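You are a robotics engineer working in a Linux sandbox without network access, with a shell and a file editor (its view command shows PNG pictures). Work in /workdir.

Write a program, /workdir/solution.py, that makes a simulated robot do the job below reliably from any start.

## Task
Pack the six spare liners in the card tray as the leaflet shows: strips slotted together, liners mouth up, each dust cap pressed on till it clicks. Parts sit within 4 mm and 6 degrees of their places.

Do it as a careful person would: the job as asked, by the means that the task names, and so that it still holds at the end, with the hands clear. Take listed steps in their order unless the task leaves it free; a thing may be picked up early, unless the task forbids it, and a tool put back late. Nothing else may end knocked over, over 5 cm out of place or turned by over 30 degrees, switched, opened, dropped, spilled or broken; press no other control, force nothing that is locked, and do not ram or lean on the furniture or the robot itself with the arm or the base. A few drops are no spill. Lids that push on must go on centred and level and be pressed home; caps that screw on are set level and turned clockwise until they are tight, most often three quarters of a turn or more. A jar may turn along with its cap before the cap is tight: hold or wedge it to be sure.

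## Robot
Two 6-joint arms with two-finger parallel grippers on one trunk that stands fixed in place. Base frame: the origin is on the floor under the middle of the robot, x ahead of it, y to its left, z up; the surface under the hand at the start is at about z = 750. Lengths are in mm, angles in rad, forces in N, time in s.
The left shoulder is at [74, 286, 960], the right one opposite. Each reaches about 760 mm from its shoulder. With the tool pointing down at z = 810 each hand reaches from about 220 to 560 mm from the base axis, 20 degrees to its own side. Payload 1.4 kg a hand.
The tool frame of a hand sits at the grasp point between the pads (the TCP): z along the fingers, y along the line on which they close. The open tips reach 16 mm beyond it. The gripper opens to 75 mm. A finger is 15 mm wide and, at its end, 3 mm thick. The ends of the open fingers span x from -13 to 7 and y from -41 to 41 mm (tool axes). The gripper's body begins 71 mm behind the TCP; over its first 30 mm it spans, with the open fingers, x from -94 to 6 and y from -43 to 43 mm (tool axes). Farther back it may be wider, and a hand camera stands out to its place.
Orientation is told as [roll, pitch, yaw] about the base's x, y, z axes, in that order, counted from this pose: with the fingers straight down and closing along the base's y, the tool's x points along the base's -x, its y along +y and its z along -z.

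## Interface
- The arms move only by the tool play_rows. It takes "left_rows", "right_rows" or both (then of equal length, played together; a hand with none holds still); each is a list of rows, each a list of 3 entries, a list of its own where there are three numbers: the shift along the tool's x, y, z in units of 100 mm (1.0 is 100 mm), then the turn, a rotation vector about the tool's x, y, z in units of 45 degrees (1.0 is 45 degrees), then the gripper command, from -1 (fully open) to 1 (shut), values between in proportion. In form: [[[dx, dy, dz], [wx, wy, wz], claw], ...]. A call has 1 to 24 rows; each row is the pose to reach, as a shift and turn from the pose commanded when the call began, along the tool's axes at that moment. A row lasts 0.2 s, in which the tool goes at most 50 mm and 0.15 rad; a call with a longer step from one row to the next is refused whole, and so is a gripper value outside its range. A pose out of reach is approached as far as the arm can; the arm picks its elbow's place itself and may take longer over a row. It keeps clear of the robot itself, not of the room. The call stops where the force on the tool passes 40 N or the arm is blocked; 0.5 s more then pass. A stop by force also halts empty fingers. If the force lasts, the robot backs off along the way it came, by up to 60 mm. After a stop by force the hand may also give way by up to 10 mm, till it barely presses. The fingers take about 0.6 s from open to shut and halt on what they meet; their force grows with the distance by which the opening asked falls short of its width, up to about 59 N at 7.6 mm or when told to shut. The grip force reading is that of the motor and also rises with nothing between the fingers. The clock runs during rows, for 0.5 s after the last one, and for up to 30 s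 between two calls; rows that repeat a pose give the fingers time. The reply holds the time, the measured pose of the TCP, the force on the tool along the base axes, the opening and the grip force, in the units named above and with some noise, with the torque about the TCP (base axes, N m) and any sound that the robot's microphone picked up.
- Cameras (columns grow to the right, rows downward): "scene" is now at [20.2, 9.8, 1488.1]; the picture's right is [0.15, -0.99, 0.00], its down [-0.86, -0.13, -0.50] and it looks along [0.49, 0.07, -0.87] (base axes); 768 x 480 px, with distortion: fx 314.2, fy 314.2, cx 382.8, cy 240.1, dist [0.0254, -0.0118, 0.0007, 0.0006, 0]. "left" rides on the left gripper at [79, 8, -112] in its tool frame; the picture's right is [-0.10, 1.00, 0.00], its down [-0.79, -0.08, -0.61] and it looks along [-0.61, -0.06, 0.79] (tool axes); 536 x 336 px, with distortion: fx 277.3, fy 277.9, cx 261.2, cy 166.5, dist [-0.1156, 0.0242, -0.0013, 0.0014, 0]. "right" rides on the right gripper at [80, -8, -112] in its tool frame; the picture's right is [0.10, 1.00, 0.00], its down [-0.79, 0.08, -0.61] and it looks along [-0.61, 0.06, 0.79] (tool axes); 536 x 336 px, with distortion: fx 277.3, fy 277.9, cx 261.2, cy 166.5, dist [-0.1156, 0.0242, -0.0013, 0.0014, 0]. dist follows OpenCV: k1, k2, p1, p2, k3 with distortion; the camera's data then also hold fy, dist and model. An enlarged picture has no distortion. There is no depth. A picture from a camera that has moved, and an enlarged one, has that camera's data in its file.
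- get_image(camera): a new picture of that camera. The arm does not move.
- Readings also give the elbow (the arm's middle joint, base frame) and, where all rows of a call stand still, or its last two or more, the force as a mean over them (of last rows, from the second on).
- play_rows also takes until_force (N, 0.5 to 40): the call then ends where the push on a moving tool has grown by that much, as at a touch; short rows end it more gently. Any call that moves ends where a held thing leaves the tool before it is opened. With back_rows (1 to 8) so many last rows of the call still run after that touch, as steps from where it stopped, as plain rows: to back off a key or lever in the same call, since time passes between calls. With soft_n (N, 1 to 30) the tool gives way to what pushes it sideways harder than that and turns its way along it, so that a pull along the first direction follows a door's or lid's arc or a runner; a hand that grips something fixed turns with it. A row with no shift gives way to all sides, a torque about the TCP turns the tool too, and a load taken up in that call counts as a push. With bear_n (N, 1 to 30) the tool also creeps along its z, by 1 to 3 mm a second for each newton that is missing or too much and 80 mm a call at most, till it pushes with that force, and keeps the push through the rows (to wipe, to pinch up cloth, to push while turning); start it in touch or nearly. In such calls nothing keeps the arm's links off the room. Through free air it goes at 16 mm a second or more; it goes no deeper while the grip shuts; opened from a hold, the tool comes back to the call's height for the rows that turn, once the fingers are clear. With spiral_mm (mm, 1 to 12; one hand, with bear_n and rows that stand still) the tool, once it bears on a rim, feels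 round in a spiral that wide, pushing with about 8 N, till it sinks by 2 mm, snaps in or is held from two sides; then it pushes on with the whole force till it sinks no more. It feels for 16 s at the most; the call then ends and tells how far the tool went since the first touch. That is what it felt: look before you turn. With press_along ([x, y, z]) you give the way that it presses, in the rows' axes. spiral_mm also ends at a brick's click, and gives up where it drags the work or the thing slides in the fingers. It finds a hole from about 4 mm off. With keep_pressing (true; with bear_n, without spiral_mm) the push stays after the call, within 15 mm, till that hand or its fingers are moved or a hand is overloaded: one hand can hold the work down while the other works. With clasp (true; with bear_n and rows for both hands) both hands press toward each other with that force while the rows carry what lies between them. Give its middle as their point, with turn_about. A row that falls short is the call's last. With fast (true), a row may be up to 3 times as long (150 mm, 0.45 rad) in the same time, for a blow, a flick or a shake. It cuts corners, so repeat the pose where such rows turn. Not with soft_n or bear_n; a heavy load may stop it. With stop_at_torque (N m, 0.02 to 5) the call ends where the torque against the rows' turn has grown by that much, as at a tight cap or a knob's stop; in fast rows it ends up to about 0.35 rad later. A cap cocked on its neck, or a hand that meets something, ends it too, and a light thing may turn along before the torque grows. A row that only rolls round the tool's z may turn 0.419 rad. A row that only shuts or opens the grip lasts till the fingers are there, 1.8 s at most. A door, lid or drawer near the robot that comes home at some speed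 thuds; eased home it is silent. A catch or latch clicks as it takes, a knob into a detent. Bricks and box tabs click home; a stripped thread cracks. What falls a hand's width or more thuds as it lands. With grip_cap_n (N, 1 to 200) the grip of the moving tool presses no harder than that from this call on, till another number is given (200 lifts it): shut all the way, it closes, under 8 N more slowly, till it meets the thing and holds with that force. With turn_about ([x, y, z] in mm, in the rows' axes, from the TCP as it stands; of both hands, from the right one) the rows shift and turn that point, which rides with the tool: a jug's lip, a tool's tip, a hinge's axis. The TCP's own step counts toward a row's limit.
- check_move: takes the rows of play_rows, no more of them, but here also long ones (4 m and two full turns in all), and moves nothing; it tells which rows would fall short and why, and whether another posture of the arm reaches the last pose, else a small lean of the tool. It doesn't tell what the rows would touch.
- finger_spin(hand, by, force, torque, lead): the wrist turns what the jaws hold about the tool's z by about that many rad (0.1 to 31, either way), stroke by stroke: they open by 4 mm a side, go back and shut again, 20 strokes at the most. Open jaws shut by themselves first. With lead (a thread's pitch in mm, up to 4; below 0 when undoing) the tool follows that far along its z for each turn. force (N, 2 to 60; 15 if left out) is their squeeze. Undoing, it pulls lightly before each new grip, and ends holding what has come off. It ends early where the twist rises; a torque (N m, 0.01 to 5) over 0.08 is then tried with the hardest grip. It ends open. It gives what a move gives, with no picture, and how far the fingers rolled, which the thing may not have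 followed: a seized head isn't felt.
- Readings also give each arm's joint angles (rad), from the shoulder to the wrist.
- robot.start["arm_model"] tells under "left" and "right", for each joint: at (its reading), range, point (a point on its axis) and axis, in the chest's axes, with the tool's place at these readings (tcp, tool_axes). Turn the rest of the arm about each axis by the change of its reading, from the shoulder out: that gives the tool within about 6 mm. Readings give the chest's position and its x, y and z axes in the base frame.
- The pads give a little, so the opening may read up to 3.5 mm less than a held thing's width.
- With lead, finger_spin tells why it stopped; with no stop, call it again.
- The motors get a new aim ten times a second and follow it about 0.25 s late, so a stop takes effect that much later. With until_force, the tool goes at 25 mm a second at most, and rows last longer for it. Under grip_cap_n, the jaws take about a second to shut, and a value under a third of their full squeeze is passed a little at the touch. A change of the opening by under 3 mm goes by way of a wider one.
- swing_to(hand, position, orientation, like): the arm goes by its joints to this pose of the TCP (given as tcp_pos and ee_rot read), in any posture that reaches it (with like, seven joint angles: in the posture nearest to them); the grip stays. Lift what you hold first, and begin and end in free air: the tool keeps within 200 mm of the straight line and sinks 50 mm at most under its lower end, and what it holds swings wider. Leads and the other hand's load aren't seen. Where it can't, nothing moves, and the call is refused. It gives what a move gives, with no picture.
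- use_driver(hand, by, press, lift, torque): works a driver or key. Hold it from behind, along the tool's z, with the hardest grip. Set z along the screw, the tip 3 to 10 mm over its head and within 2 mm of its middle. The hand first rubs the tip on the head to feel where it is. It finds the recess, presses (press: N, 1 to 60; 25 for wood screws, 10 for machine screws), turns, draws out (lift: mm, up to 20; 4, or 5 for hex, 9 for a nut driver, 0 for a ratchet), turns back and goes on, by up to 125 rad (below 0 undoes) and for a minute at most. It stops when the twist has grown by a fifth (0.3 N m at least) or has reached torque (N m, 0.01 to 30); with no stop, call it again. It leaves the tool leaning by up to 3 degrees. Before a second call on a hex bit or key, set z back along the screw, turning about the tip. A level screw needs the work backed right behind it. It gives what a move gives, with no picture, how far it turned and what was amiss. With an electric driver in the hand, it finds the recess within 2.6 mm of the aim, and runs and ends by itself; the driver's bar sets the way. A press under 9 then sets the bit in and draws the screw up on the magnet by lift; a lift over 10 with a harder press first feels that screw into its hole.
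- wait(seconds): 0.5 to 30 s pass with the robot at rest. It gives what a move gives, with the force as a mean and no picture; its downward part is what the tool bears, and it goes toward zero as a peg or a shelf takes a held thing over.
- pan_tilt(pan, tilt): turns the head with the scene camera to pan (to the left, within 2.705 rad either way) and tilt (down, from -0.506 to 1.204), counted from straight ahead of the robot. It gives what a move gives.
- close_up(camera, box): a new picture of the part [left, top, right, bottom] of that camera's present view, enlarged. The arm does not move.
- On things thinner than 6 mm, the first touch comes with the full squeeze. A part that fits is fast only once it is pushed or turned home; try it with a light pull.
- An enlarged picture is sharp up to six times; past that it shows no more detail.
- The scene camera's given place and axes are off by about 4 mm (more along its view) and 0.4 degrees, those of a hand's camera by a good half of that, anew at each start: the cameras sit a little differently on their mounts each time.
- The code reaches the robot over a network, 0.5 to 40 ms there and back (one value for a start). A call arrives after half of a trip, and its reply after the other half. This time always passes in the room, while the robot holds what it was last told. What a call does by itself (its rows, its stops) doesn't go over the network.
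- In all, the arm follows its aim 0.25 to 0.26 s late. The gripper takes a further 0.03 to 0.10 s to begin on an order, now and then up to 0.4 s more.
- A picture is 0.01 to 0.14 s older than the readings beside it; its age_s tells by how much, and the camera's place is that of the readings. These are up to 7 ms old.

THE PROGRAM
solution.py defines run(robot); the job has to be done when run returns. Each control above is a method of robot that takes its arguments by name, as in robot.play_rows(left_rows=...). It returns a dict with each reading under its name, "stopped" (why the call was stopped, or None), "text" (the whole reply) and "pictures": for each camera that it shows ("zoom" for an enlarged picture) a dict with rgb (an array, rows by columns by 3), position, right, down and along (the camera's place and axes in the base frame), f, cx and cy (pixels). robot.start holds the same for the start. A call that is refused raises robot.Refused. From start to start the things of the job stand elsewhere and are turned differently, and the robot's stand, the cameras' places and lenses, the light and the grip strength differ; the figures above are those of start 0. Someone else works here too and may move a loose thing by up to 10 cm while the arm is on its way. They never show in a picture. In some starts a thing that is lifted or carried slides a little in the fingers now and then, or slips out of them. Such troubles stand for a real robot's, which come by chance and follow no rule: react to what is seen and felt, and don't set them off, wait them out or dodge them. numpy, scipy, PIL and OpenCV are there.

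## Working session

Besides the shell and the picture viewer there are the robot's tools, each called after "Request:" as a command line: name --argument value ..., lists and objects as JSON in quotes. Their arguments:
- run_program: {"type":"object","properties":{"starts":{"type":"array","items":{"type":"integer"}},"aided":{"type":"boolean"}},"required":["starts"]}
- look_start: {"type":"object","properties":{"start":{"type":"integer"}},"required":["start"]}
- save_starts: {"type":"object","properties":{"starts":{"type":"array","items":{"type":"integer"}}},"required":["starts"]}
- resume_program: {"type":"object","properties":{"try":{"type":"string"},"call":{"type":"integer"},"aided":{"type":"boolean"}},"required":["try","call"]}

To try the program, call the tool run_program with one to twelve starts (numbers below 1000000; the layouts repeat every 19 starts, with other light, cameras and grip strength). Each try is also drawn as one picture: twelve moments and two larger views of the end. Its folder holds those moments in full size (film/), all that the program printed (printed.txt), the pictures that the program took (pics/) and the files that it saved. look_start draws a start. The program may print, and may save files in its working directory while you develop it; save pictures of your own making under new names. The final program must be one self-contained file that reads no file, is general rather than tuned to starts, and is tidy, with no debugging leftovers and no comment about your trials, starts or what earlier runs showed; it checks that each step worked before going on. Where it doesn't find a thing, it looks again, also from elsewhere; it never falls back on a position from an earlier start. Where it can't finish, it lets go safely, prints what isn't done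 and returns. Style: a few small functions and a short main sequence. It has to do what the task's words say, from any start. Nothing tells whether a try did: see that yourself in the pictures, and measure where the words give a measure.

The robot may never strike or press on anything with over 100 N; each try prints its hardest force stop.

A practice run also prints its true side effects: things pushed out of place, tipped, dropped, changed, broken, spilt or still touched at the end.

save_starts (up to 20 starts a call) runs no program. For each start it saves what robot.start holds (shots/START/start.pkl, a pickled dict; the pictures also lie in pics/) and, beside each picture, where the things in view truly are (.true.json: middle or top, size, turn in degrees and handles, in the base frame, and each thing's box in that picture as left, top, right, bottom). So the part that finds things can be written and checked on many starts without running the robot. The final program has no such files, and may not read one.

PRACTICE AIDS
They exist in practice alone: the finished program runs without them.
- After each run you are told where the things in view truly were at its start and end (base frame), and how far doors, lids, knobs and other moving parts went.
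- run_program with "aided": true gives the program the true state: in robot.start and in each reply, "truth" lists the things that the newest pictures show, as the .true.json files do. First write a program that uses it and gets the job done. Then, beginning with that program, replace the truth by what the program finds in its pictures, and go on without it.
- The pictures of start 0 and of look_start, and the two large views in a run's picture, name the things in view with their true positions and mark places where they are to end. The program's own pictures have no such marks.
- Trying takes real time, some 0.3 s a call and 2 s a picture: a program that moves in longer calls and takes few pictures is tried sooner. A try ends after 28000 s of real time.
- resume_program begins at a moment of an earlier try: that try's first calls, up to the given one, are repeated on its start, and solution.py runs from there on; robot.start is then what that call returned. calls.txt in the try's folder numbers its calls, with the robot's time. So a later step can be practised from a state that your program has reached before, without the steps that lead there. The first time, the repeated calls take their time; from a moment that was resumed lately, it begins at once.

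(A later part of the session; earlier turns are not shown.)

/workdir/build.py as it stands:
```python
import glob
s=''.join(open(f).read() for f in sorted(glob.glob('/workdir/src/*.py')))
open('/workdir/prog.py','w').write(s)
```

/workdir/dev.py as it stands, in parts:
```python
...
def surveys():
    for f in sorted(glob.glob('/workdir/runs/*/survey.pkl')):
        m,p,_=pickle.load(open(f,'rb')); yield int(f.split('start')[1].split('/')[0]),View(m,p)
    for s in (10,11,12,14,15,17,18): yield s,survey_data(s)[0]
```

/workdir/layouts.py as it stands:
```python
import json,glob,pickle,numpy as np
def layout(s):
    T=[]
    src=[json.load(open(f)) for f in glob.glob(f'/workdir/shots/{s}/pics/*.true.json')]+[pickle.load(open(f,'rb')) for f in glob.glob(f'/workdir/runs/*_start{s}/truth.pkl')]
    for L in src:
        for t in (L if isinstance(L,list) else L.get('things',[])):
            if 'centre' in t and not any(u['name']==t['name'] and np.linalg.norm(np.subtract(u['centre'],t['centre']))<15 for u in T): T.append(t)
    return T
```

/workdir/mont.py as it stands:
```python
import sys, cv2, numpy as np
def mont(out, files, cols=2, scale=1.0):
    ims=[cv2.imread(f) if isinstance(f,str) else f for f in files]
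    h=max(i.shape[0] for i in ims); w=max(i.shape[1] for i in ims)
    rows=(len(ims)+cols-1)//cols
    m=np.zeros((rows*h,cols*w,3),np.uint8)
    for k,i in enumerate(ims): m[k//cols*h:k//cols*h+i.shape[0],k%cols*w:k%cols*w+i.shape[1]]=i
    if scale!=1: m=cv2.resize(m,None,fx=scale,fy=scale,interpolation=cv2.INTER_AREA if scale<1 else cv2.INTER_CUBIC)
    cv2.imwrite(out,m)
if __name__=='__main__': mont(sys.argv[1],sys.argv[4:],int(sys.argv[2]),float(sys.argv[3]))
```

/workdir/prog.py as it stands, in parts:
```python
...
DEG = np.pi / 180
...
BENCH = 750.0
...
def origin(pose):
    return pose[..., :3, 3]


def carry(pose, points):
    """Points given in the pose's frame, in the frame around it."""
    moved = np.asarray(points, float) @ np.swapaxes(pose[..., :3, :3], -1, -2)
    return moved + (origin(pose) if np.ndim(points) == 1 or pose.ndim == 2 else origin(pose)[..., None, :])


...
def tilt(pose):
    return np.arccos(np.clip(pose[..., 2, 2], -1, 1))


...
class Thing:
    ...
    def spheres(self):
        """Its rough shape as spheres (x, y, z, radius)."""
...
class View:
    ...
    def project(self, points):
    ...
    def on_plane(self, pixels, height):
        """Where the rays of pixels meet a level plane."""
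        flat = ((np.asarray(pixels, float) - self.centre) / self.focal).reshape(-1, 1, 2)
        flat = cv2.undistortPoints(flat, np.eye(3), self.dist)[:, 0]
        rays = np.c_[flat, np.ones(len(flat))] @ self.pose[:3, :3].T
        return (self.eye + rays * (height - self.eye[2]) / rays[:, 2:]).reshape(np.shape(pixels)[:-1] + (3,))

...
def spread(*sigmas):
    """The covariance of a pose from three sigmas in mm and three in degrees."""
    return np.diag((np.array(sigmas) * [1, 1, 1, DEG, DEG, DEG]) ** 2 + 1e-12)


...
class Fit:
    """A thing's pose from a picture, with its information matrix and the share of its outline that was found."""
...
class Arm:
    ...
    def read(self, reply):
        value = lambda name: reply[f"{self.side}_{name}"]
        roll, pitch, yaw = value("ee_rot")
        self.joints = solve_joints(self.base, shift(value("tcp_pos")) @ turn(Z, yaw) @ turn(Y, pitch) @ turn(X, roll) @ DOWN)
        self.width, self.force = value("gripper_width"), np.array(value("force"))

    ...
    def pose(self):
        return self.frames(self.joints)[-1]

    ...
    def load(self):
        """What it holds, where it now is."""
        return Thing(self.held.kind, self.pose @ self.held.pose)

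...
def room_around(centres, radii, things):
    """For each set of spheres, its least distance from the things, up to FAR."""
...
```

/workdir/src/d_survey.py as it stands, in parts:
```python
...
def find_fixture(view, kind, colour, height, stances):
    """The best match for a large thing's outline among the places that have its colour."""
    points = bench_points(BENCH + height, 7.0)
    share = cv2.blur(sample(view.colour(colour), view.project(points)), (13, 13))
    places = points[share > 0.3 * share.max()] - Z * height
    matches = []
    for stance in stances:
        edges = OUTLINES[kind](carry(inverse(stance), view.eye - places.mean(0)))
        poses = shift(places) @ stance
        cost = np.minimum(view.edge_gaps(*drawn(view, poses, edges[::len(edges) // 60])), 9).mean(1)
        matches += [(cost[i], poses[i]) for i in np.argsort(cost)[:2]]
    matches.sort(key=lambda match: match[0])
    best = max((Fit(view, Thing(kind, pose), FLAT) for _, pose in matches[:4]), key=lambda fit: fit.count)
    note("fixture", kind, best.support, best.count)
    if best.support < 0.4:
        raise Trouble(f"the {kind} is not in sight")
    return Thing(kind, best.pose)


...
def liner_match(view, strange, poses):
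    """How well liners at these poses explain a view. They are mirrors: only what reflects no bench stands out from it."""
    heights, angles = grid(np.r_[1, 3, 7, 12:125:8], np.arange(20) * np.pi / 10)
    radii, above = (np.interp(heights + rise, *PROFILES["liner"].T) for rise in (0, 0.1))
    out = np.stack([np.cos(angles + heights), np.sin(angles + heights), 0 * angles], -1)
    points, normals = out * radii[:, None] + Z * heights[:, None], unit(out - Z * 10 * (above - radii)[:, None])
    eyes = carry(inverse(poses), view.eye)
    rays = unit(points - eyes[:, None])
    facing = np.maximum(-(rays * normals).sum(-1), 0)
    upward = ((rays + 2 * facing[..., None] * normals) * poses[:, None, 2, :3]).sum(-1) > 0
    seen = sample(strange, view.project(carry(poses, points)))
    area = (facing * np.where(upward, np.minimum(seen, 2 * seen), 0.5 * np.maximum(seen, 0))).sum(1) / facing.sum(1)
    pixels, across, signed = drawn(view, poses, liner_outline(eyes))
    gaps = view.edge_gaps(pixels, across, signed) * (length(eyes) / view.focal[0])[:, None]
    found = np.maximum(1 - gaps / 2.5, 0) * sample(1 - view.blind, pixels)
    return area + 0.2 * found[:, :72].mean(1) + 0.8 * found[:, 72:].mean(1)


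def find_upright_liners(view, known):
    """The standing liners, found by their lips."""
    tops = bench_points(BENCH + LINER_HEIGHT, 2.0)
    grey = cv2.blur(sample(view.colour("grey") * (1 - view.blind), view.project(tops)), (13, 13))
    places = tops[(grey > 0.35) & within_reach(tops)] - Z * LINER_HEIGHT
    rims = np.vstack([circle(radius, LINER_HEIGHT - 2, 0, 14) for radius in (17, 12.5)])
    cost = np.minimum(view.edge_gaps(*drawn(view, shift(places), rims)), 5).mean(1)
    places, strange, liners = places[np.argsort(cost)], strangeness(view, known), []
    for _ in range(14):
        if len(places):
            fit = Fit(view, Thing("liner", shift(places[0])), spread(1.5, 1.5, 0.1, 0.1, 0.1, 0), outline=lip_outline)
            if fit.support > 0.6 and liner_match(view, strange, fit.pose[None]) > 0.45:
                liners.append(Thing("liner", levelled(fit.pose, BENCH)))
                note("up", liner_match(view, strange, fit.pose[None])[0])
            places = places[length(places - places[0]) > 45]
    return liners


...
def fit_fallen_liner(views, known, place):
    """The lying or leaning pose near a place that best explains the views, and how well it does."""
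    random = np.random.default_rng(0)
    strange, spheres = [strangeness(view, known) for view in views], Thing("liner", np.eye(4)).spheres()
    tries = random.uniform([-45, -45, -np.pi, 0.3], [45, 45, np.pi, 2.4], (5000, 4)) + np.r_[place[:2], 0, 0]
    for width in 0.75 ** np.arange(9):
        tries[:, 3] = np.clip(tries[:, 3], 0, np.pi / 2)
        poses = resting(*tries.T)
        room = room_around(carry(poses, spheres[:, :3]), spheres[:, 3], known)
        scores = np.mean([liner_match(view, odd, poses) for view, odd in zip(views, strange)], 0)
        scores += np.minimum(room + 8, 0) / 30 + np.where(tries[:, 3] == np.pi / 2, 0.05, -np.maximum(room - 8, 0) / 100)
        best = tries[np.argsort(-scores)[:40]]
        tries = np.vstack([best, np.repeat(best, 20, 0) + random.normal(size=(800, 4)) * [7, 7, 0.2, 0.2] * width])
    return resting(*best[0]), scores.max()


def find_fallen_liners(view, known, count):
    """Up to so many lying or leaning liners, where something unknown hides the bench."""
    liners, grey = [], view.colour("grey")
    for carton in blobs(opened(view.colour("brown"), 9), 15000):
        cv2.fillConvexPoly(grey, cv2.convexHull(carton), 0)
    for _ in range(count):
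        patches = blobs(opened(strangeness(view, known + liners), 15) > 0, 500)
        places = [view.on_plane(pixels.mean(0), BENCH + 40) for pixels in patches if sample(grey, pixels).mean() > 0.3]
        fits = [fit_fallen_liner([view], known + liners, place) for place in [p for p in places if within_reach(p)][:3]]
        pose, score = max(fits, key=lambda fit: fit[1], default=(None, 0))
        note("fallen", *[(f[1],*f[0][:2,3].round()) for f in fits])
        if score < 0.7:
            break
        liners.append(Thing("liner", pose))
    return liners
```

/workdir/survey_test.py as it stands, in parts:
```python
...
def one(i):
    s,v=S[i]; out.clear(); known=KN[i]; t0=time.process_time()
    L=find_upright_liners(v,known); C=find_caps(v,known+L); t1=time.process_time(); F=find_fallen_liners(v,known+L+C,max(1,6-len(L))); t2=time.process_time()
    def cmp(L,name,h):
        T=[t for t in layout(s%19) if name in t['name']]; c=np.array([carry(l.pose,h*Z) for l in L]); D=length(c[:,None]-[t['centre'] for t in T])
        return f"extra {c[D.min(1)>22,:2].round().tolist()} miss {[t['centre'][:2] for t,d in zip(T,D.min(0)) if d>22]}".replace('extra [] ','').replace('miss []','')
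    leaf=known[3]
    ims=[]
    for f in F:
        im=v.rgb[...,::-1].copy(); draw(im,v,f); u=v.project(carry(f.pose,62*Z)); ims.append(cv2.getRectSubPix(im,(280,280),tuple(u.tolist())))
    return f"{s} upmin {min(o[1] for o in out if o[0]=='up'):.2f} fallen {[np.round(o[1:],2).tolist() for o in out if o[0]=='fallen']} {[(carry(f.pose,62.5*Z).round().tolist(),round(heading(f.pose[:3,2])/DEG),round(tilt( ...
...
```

View /workdir/v/a.png

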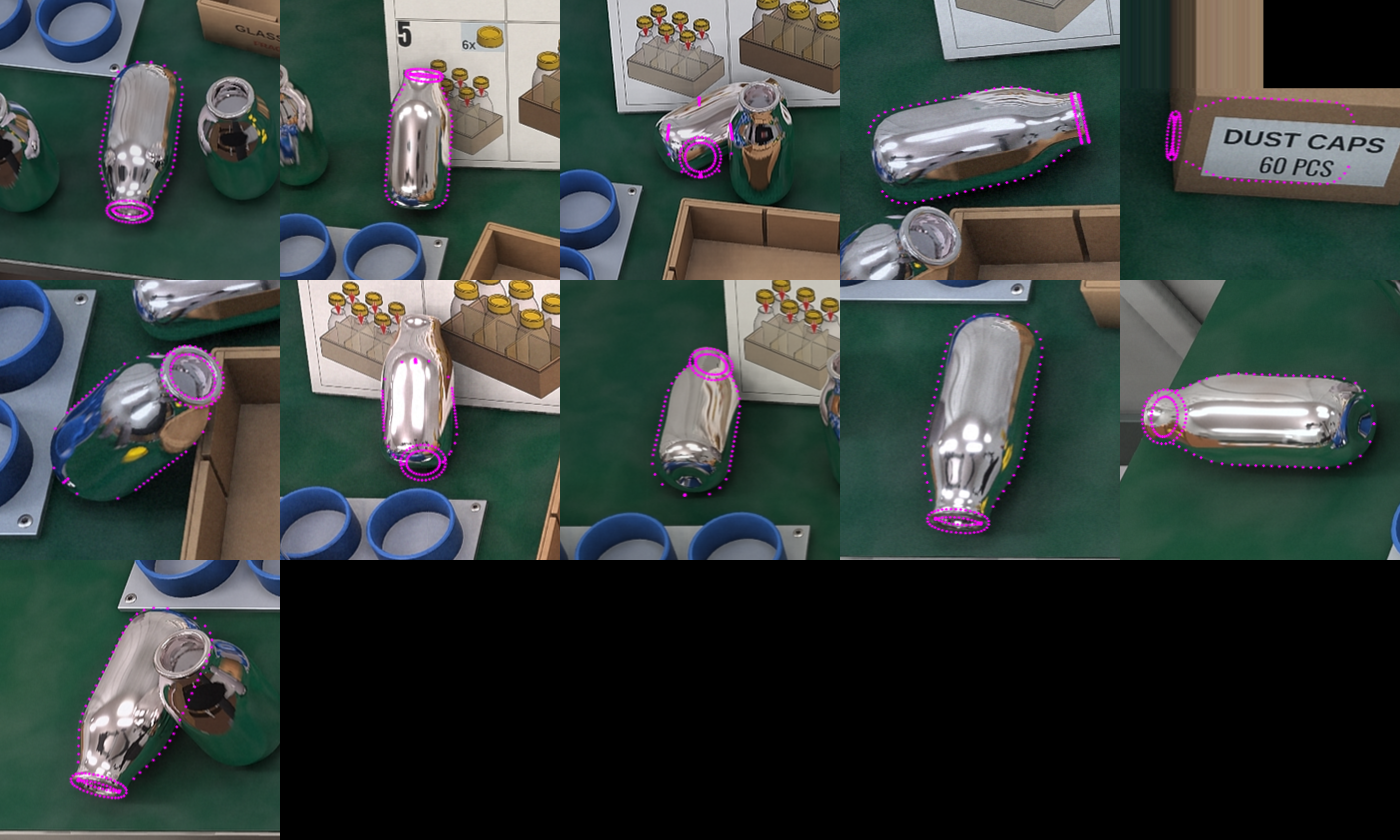

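```bash
cd /workdir && python3 - <<'E'
s=open('src/d_survey.py').read()
s=s.replace('''    area = (facing * np.where(upward, np.minimum(seen, 2 * seen), 0.5 * np.maximum(seen, 0))).sum(1) / facing.sum(1)
''','''    area = (facing * radii / 7 * np.where(upward, np.minimum(seen, 2 * seen), 0.6 * np.maximum(seen, 0))).mean(1)
''').replace('''        room = room_around(carry(poses, spheres[:, :3]), spheres[:, 3], known)
''','''        room = room_around(carry(poses, spheres[:, :3])[:, :, None], spheres[:, 3:], known)
''').replace('''np.minimum(room + 8, 0) / 30 + np.where(tries[:, 3] == np.pi / 2, 0.05, -np.maximum(room - 8, 0) / 100)''','''np.minimum(room.min(1) + 6, 0) / 30 + np.where(tries[:, 3] == np.pi / 2, 0.05, -np.maximum(room[:, 2:].min(1) - 5, 0) / 60)''').replace("> 45]\n    return liners","> 54]\n    return liners").replace("9), 15000)","9), 6000)")
s=s.replace('''    return Thing(kind, best.pose)
''','''    best.pose[:3, 3] = view.on_plane(view.project(origin(best.pose)), BENCH)
    return Thing(kind, best.pose)
''')
open('src/d_survey.py','w').write(s)
s=open('survey_test.py').read().replace("known=KN[i];","known=KN[i]\n    for k in known[:4]: k.pose[:3,3]=v.on_plane(v.project(origin(k.pose)),BENCH)\n    0;")
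open('survey_test.py','w').write(s)
E
python3 build.py; python3 survey_test.py | grep -v "fallen \[\[\]\] \[\] L  C  "
```

```text
21 upmin 0.83 fallen [[[1.46, 443.0, 232.0]]] [([381.0, 225.0, 778.0], -173, 90)] L  C  4s 2s
24 upmin 0.75 fallen [[[1.03, 593.0, 244.0]]] [([647.0, 248.0, 801.0], 4, 59)] L  C  4s 2s
26 upmin 0.83 fallen [[[1.03, 589.0, 191.0]]] [([631.0, 145.0, 778.0], -48, 90)] L  C  4s 2s
28 upmin 0.55 fallen [[[0.43, 175.0, 504.0]]] [] L  C  4s 3s
10 upmin 0.77 fallen [[[1.46, 533.0, 275.0], [1.01, 434.0, 288.0]], [[1.02, 434.0, 288.0]], []] [([550.0, 215.0, 778.0], -75, 90), ([433.0, 247.0, 810.0], -92, 41)] L miss [[386.0, 609.0]] C  4s 6s
11 upmin 0.54 fallen [[[0.96, 588.0, 322.0]]] [([645.0, 327.0, 797.0], 5, 66)] L  C  3s 3s
12 upmin 0.73 fallen [[[1.3, 622.0, 256.0]]] [([684.0, 256.0, 778.0], 0, 90)] L  C  4s 2s
15 upmin 0.78 fallen [[[1.47, 372.0, 263.0]]] [([309.0, 263.0, 778.0], -180, 90)] L  C  4s 2s
17 upmin 0.75 fallen [[[1.4, 506.0, 505.0]]] [([509.0, 567.0, 778.0], 88, 90)] L  C  4s 3s
18 upmin 0.66 fallen [[[1.15, 419.0, 403.0]]] [([357.0, 412.0, 778.0], 172, 90)] L  C  4s 2s
```

```bash
cd /workdir && cat > t.py <<'E'
from dev import *
S=list(surveys()); KN=pickle.load(open('v/known.pkl','rb'))
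for (s,v),known in zip(S,KN):
    f=Fit(v,known[3],spread(10,10,10,.5,8,3)); t=Fit(v,known[0],spread(8,8,10,.3,.3,2)); T=[t for t in layout(s%19) if 'tray' in t['name']][0]
    print(s,origin(f.pose),round(tilt(f.pose)/DEG),round(f.support,2),'tray',origin(t.pose)+27*Z-T['centre'],round(t.support,2))
E
python3 t.py
```

```text
19 [ 690.8 -107.5  759.3] 29 1.0 tray [11.1  6.1 -0.3] 0.99
20 [720.   37.  759.4] 30 0.93 tray [-0.8 -1.3  1.3] 0.98
21 [732.1 154.7 739.9] 30 0.99 tray [ 6.7 -0.4  1.1] 0.99
22 [693.1  65.3 743.9] 30 0.95 tray [2.7 9.9 4.3] 0.95
23 [801.3 228.9 748.1] 31 0.97 tray [-4.6  0.7 -0.3] 0.82
24 [675.   73.6 748.4] 30 0.87 tray [ 5.8 -3.7  6.5] 0.98
25 [678.6  68.7 746.7] 30 0.91 tray [-3.4  4.7  8.2] 0.97
26 [698.9  48.6 749.2] 30 0.92 tray [ 2.5 -4.   3.7] 0.94
27 [667.9  70.  751.9] 31 0.95 tray [-5.5  2.3 -3. ] 0.97
28 [636.8 118.6 757.4] 30 1.0 tray [ 3.7 -2.3  1.2] 0.86
10 [659.5  47.6 750.2] 30 1.0 tray [ 2.7  0.4 -5.3] 0.87
11 [653.7 230.3 758. ] 30 0.9 tray [-1.8  3.8 -0.1] 0.96
12 [737.8  40.8 739.8] 30 0.89 tray [-8.2  2.8 -3.5] 0.97
14 [718.9 170.3 749.4] 30 0.99 tray [1.  0.3 5.4] 0.85
15 [720.8  60.4 747.1] 30 0.92 tray [10.3 -4.9 -1.1] 0.98
17 [698.1 117.3 742.4] 30 0.99 tray [-0.4 -0.5  3.2] 0.95
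18 [722.9  -3.2 751.5] 30 1.0 tray [ 1.5 -2.  -5.7] 1.0
```

```bash
cd /workdir && sed -i 's|room\[:, 2:\].min(1) - 5, 0) / 60|room[:, 2:].min(1) - 25, 0) / 60|' src/d_survey.py && python3 build.py && python3 survey_test.py | grep -E "^(24|26|11|10) " | cut -c1-260; python3 mont.py v/a.png 3 0.8 runs/022_start3/k/*held.jpg
```

```text
24 upmin 0.75 fallen [[[1.04, 593.0, 244.0]]] [([646.0, 248.0, 802.0], 4, 58)] L  C  5s 3s
26 upmin 0.83 fallen [[[1.02, 589.0, 192.0]]] [([631.0, 145.0, 778.0], -48, 90)] L  C  5s 3s
10 upmin 0.77 fallen [[[1.45, 533.0, 276.0], [1.01, 434.0, 289.0]], [[1.02, 434.0, 288.0]], []] [([550.0, 215.0, 778.0], -75, 90), ([433.0, 248.0, 810.0], -91, 41)] L miss [[386.0, 609.0]] C  5s 9s
11 upmin 0.54 fallen [[[0.96, 586.0, 323.0]]] [([640.0, 325.0, 800.0], 2, 60)] L  C  5s 3s
```

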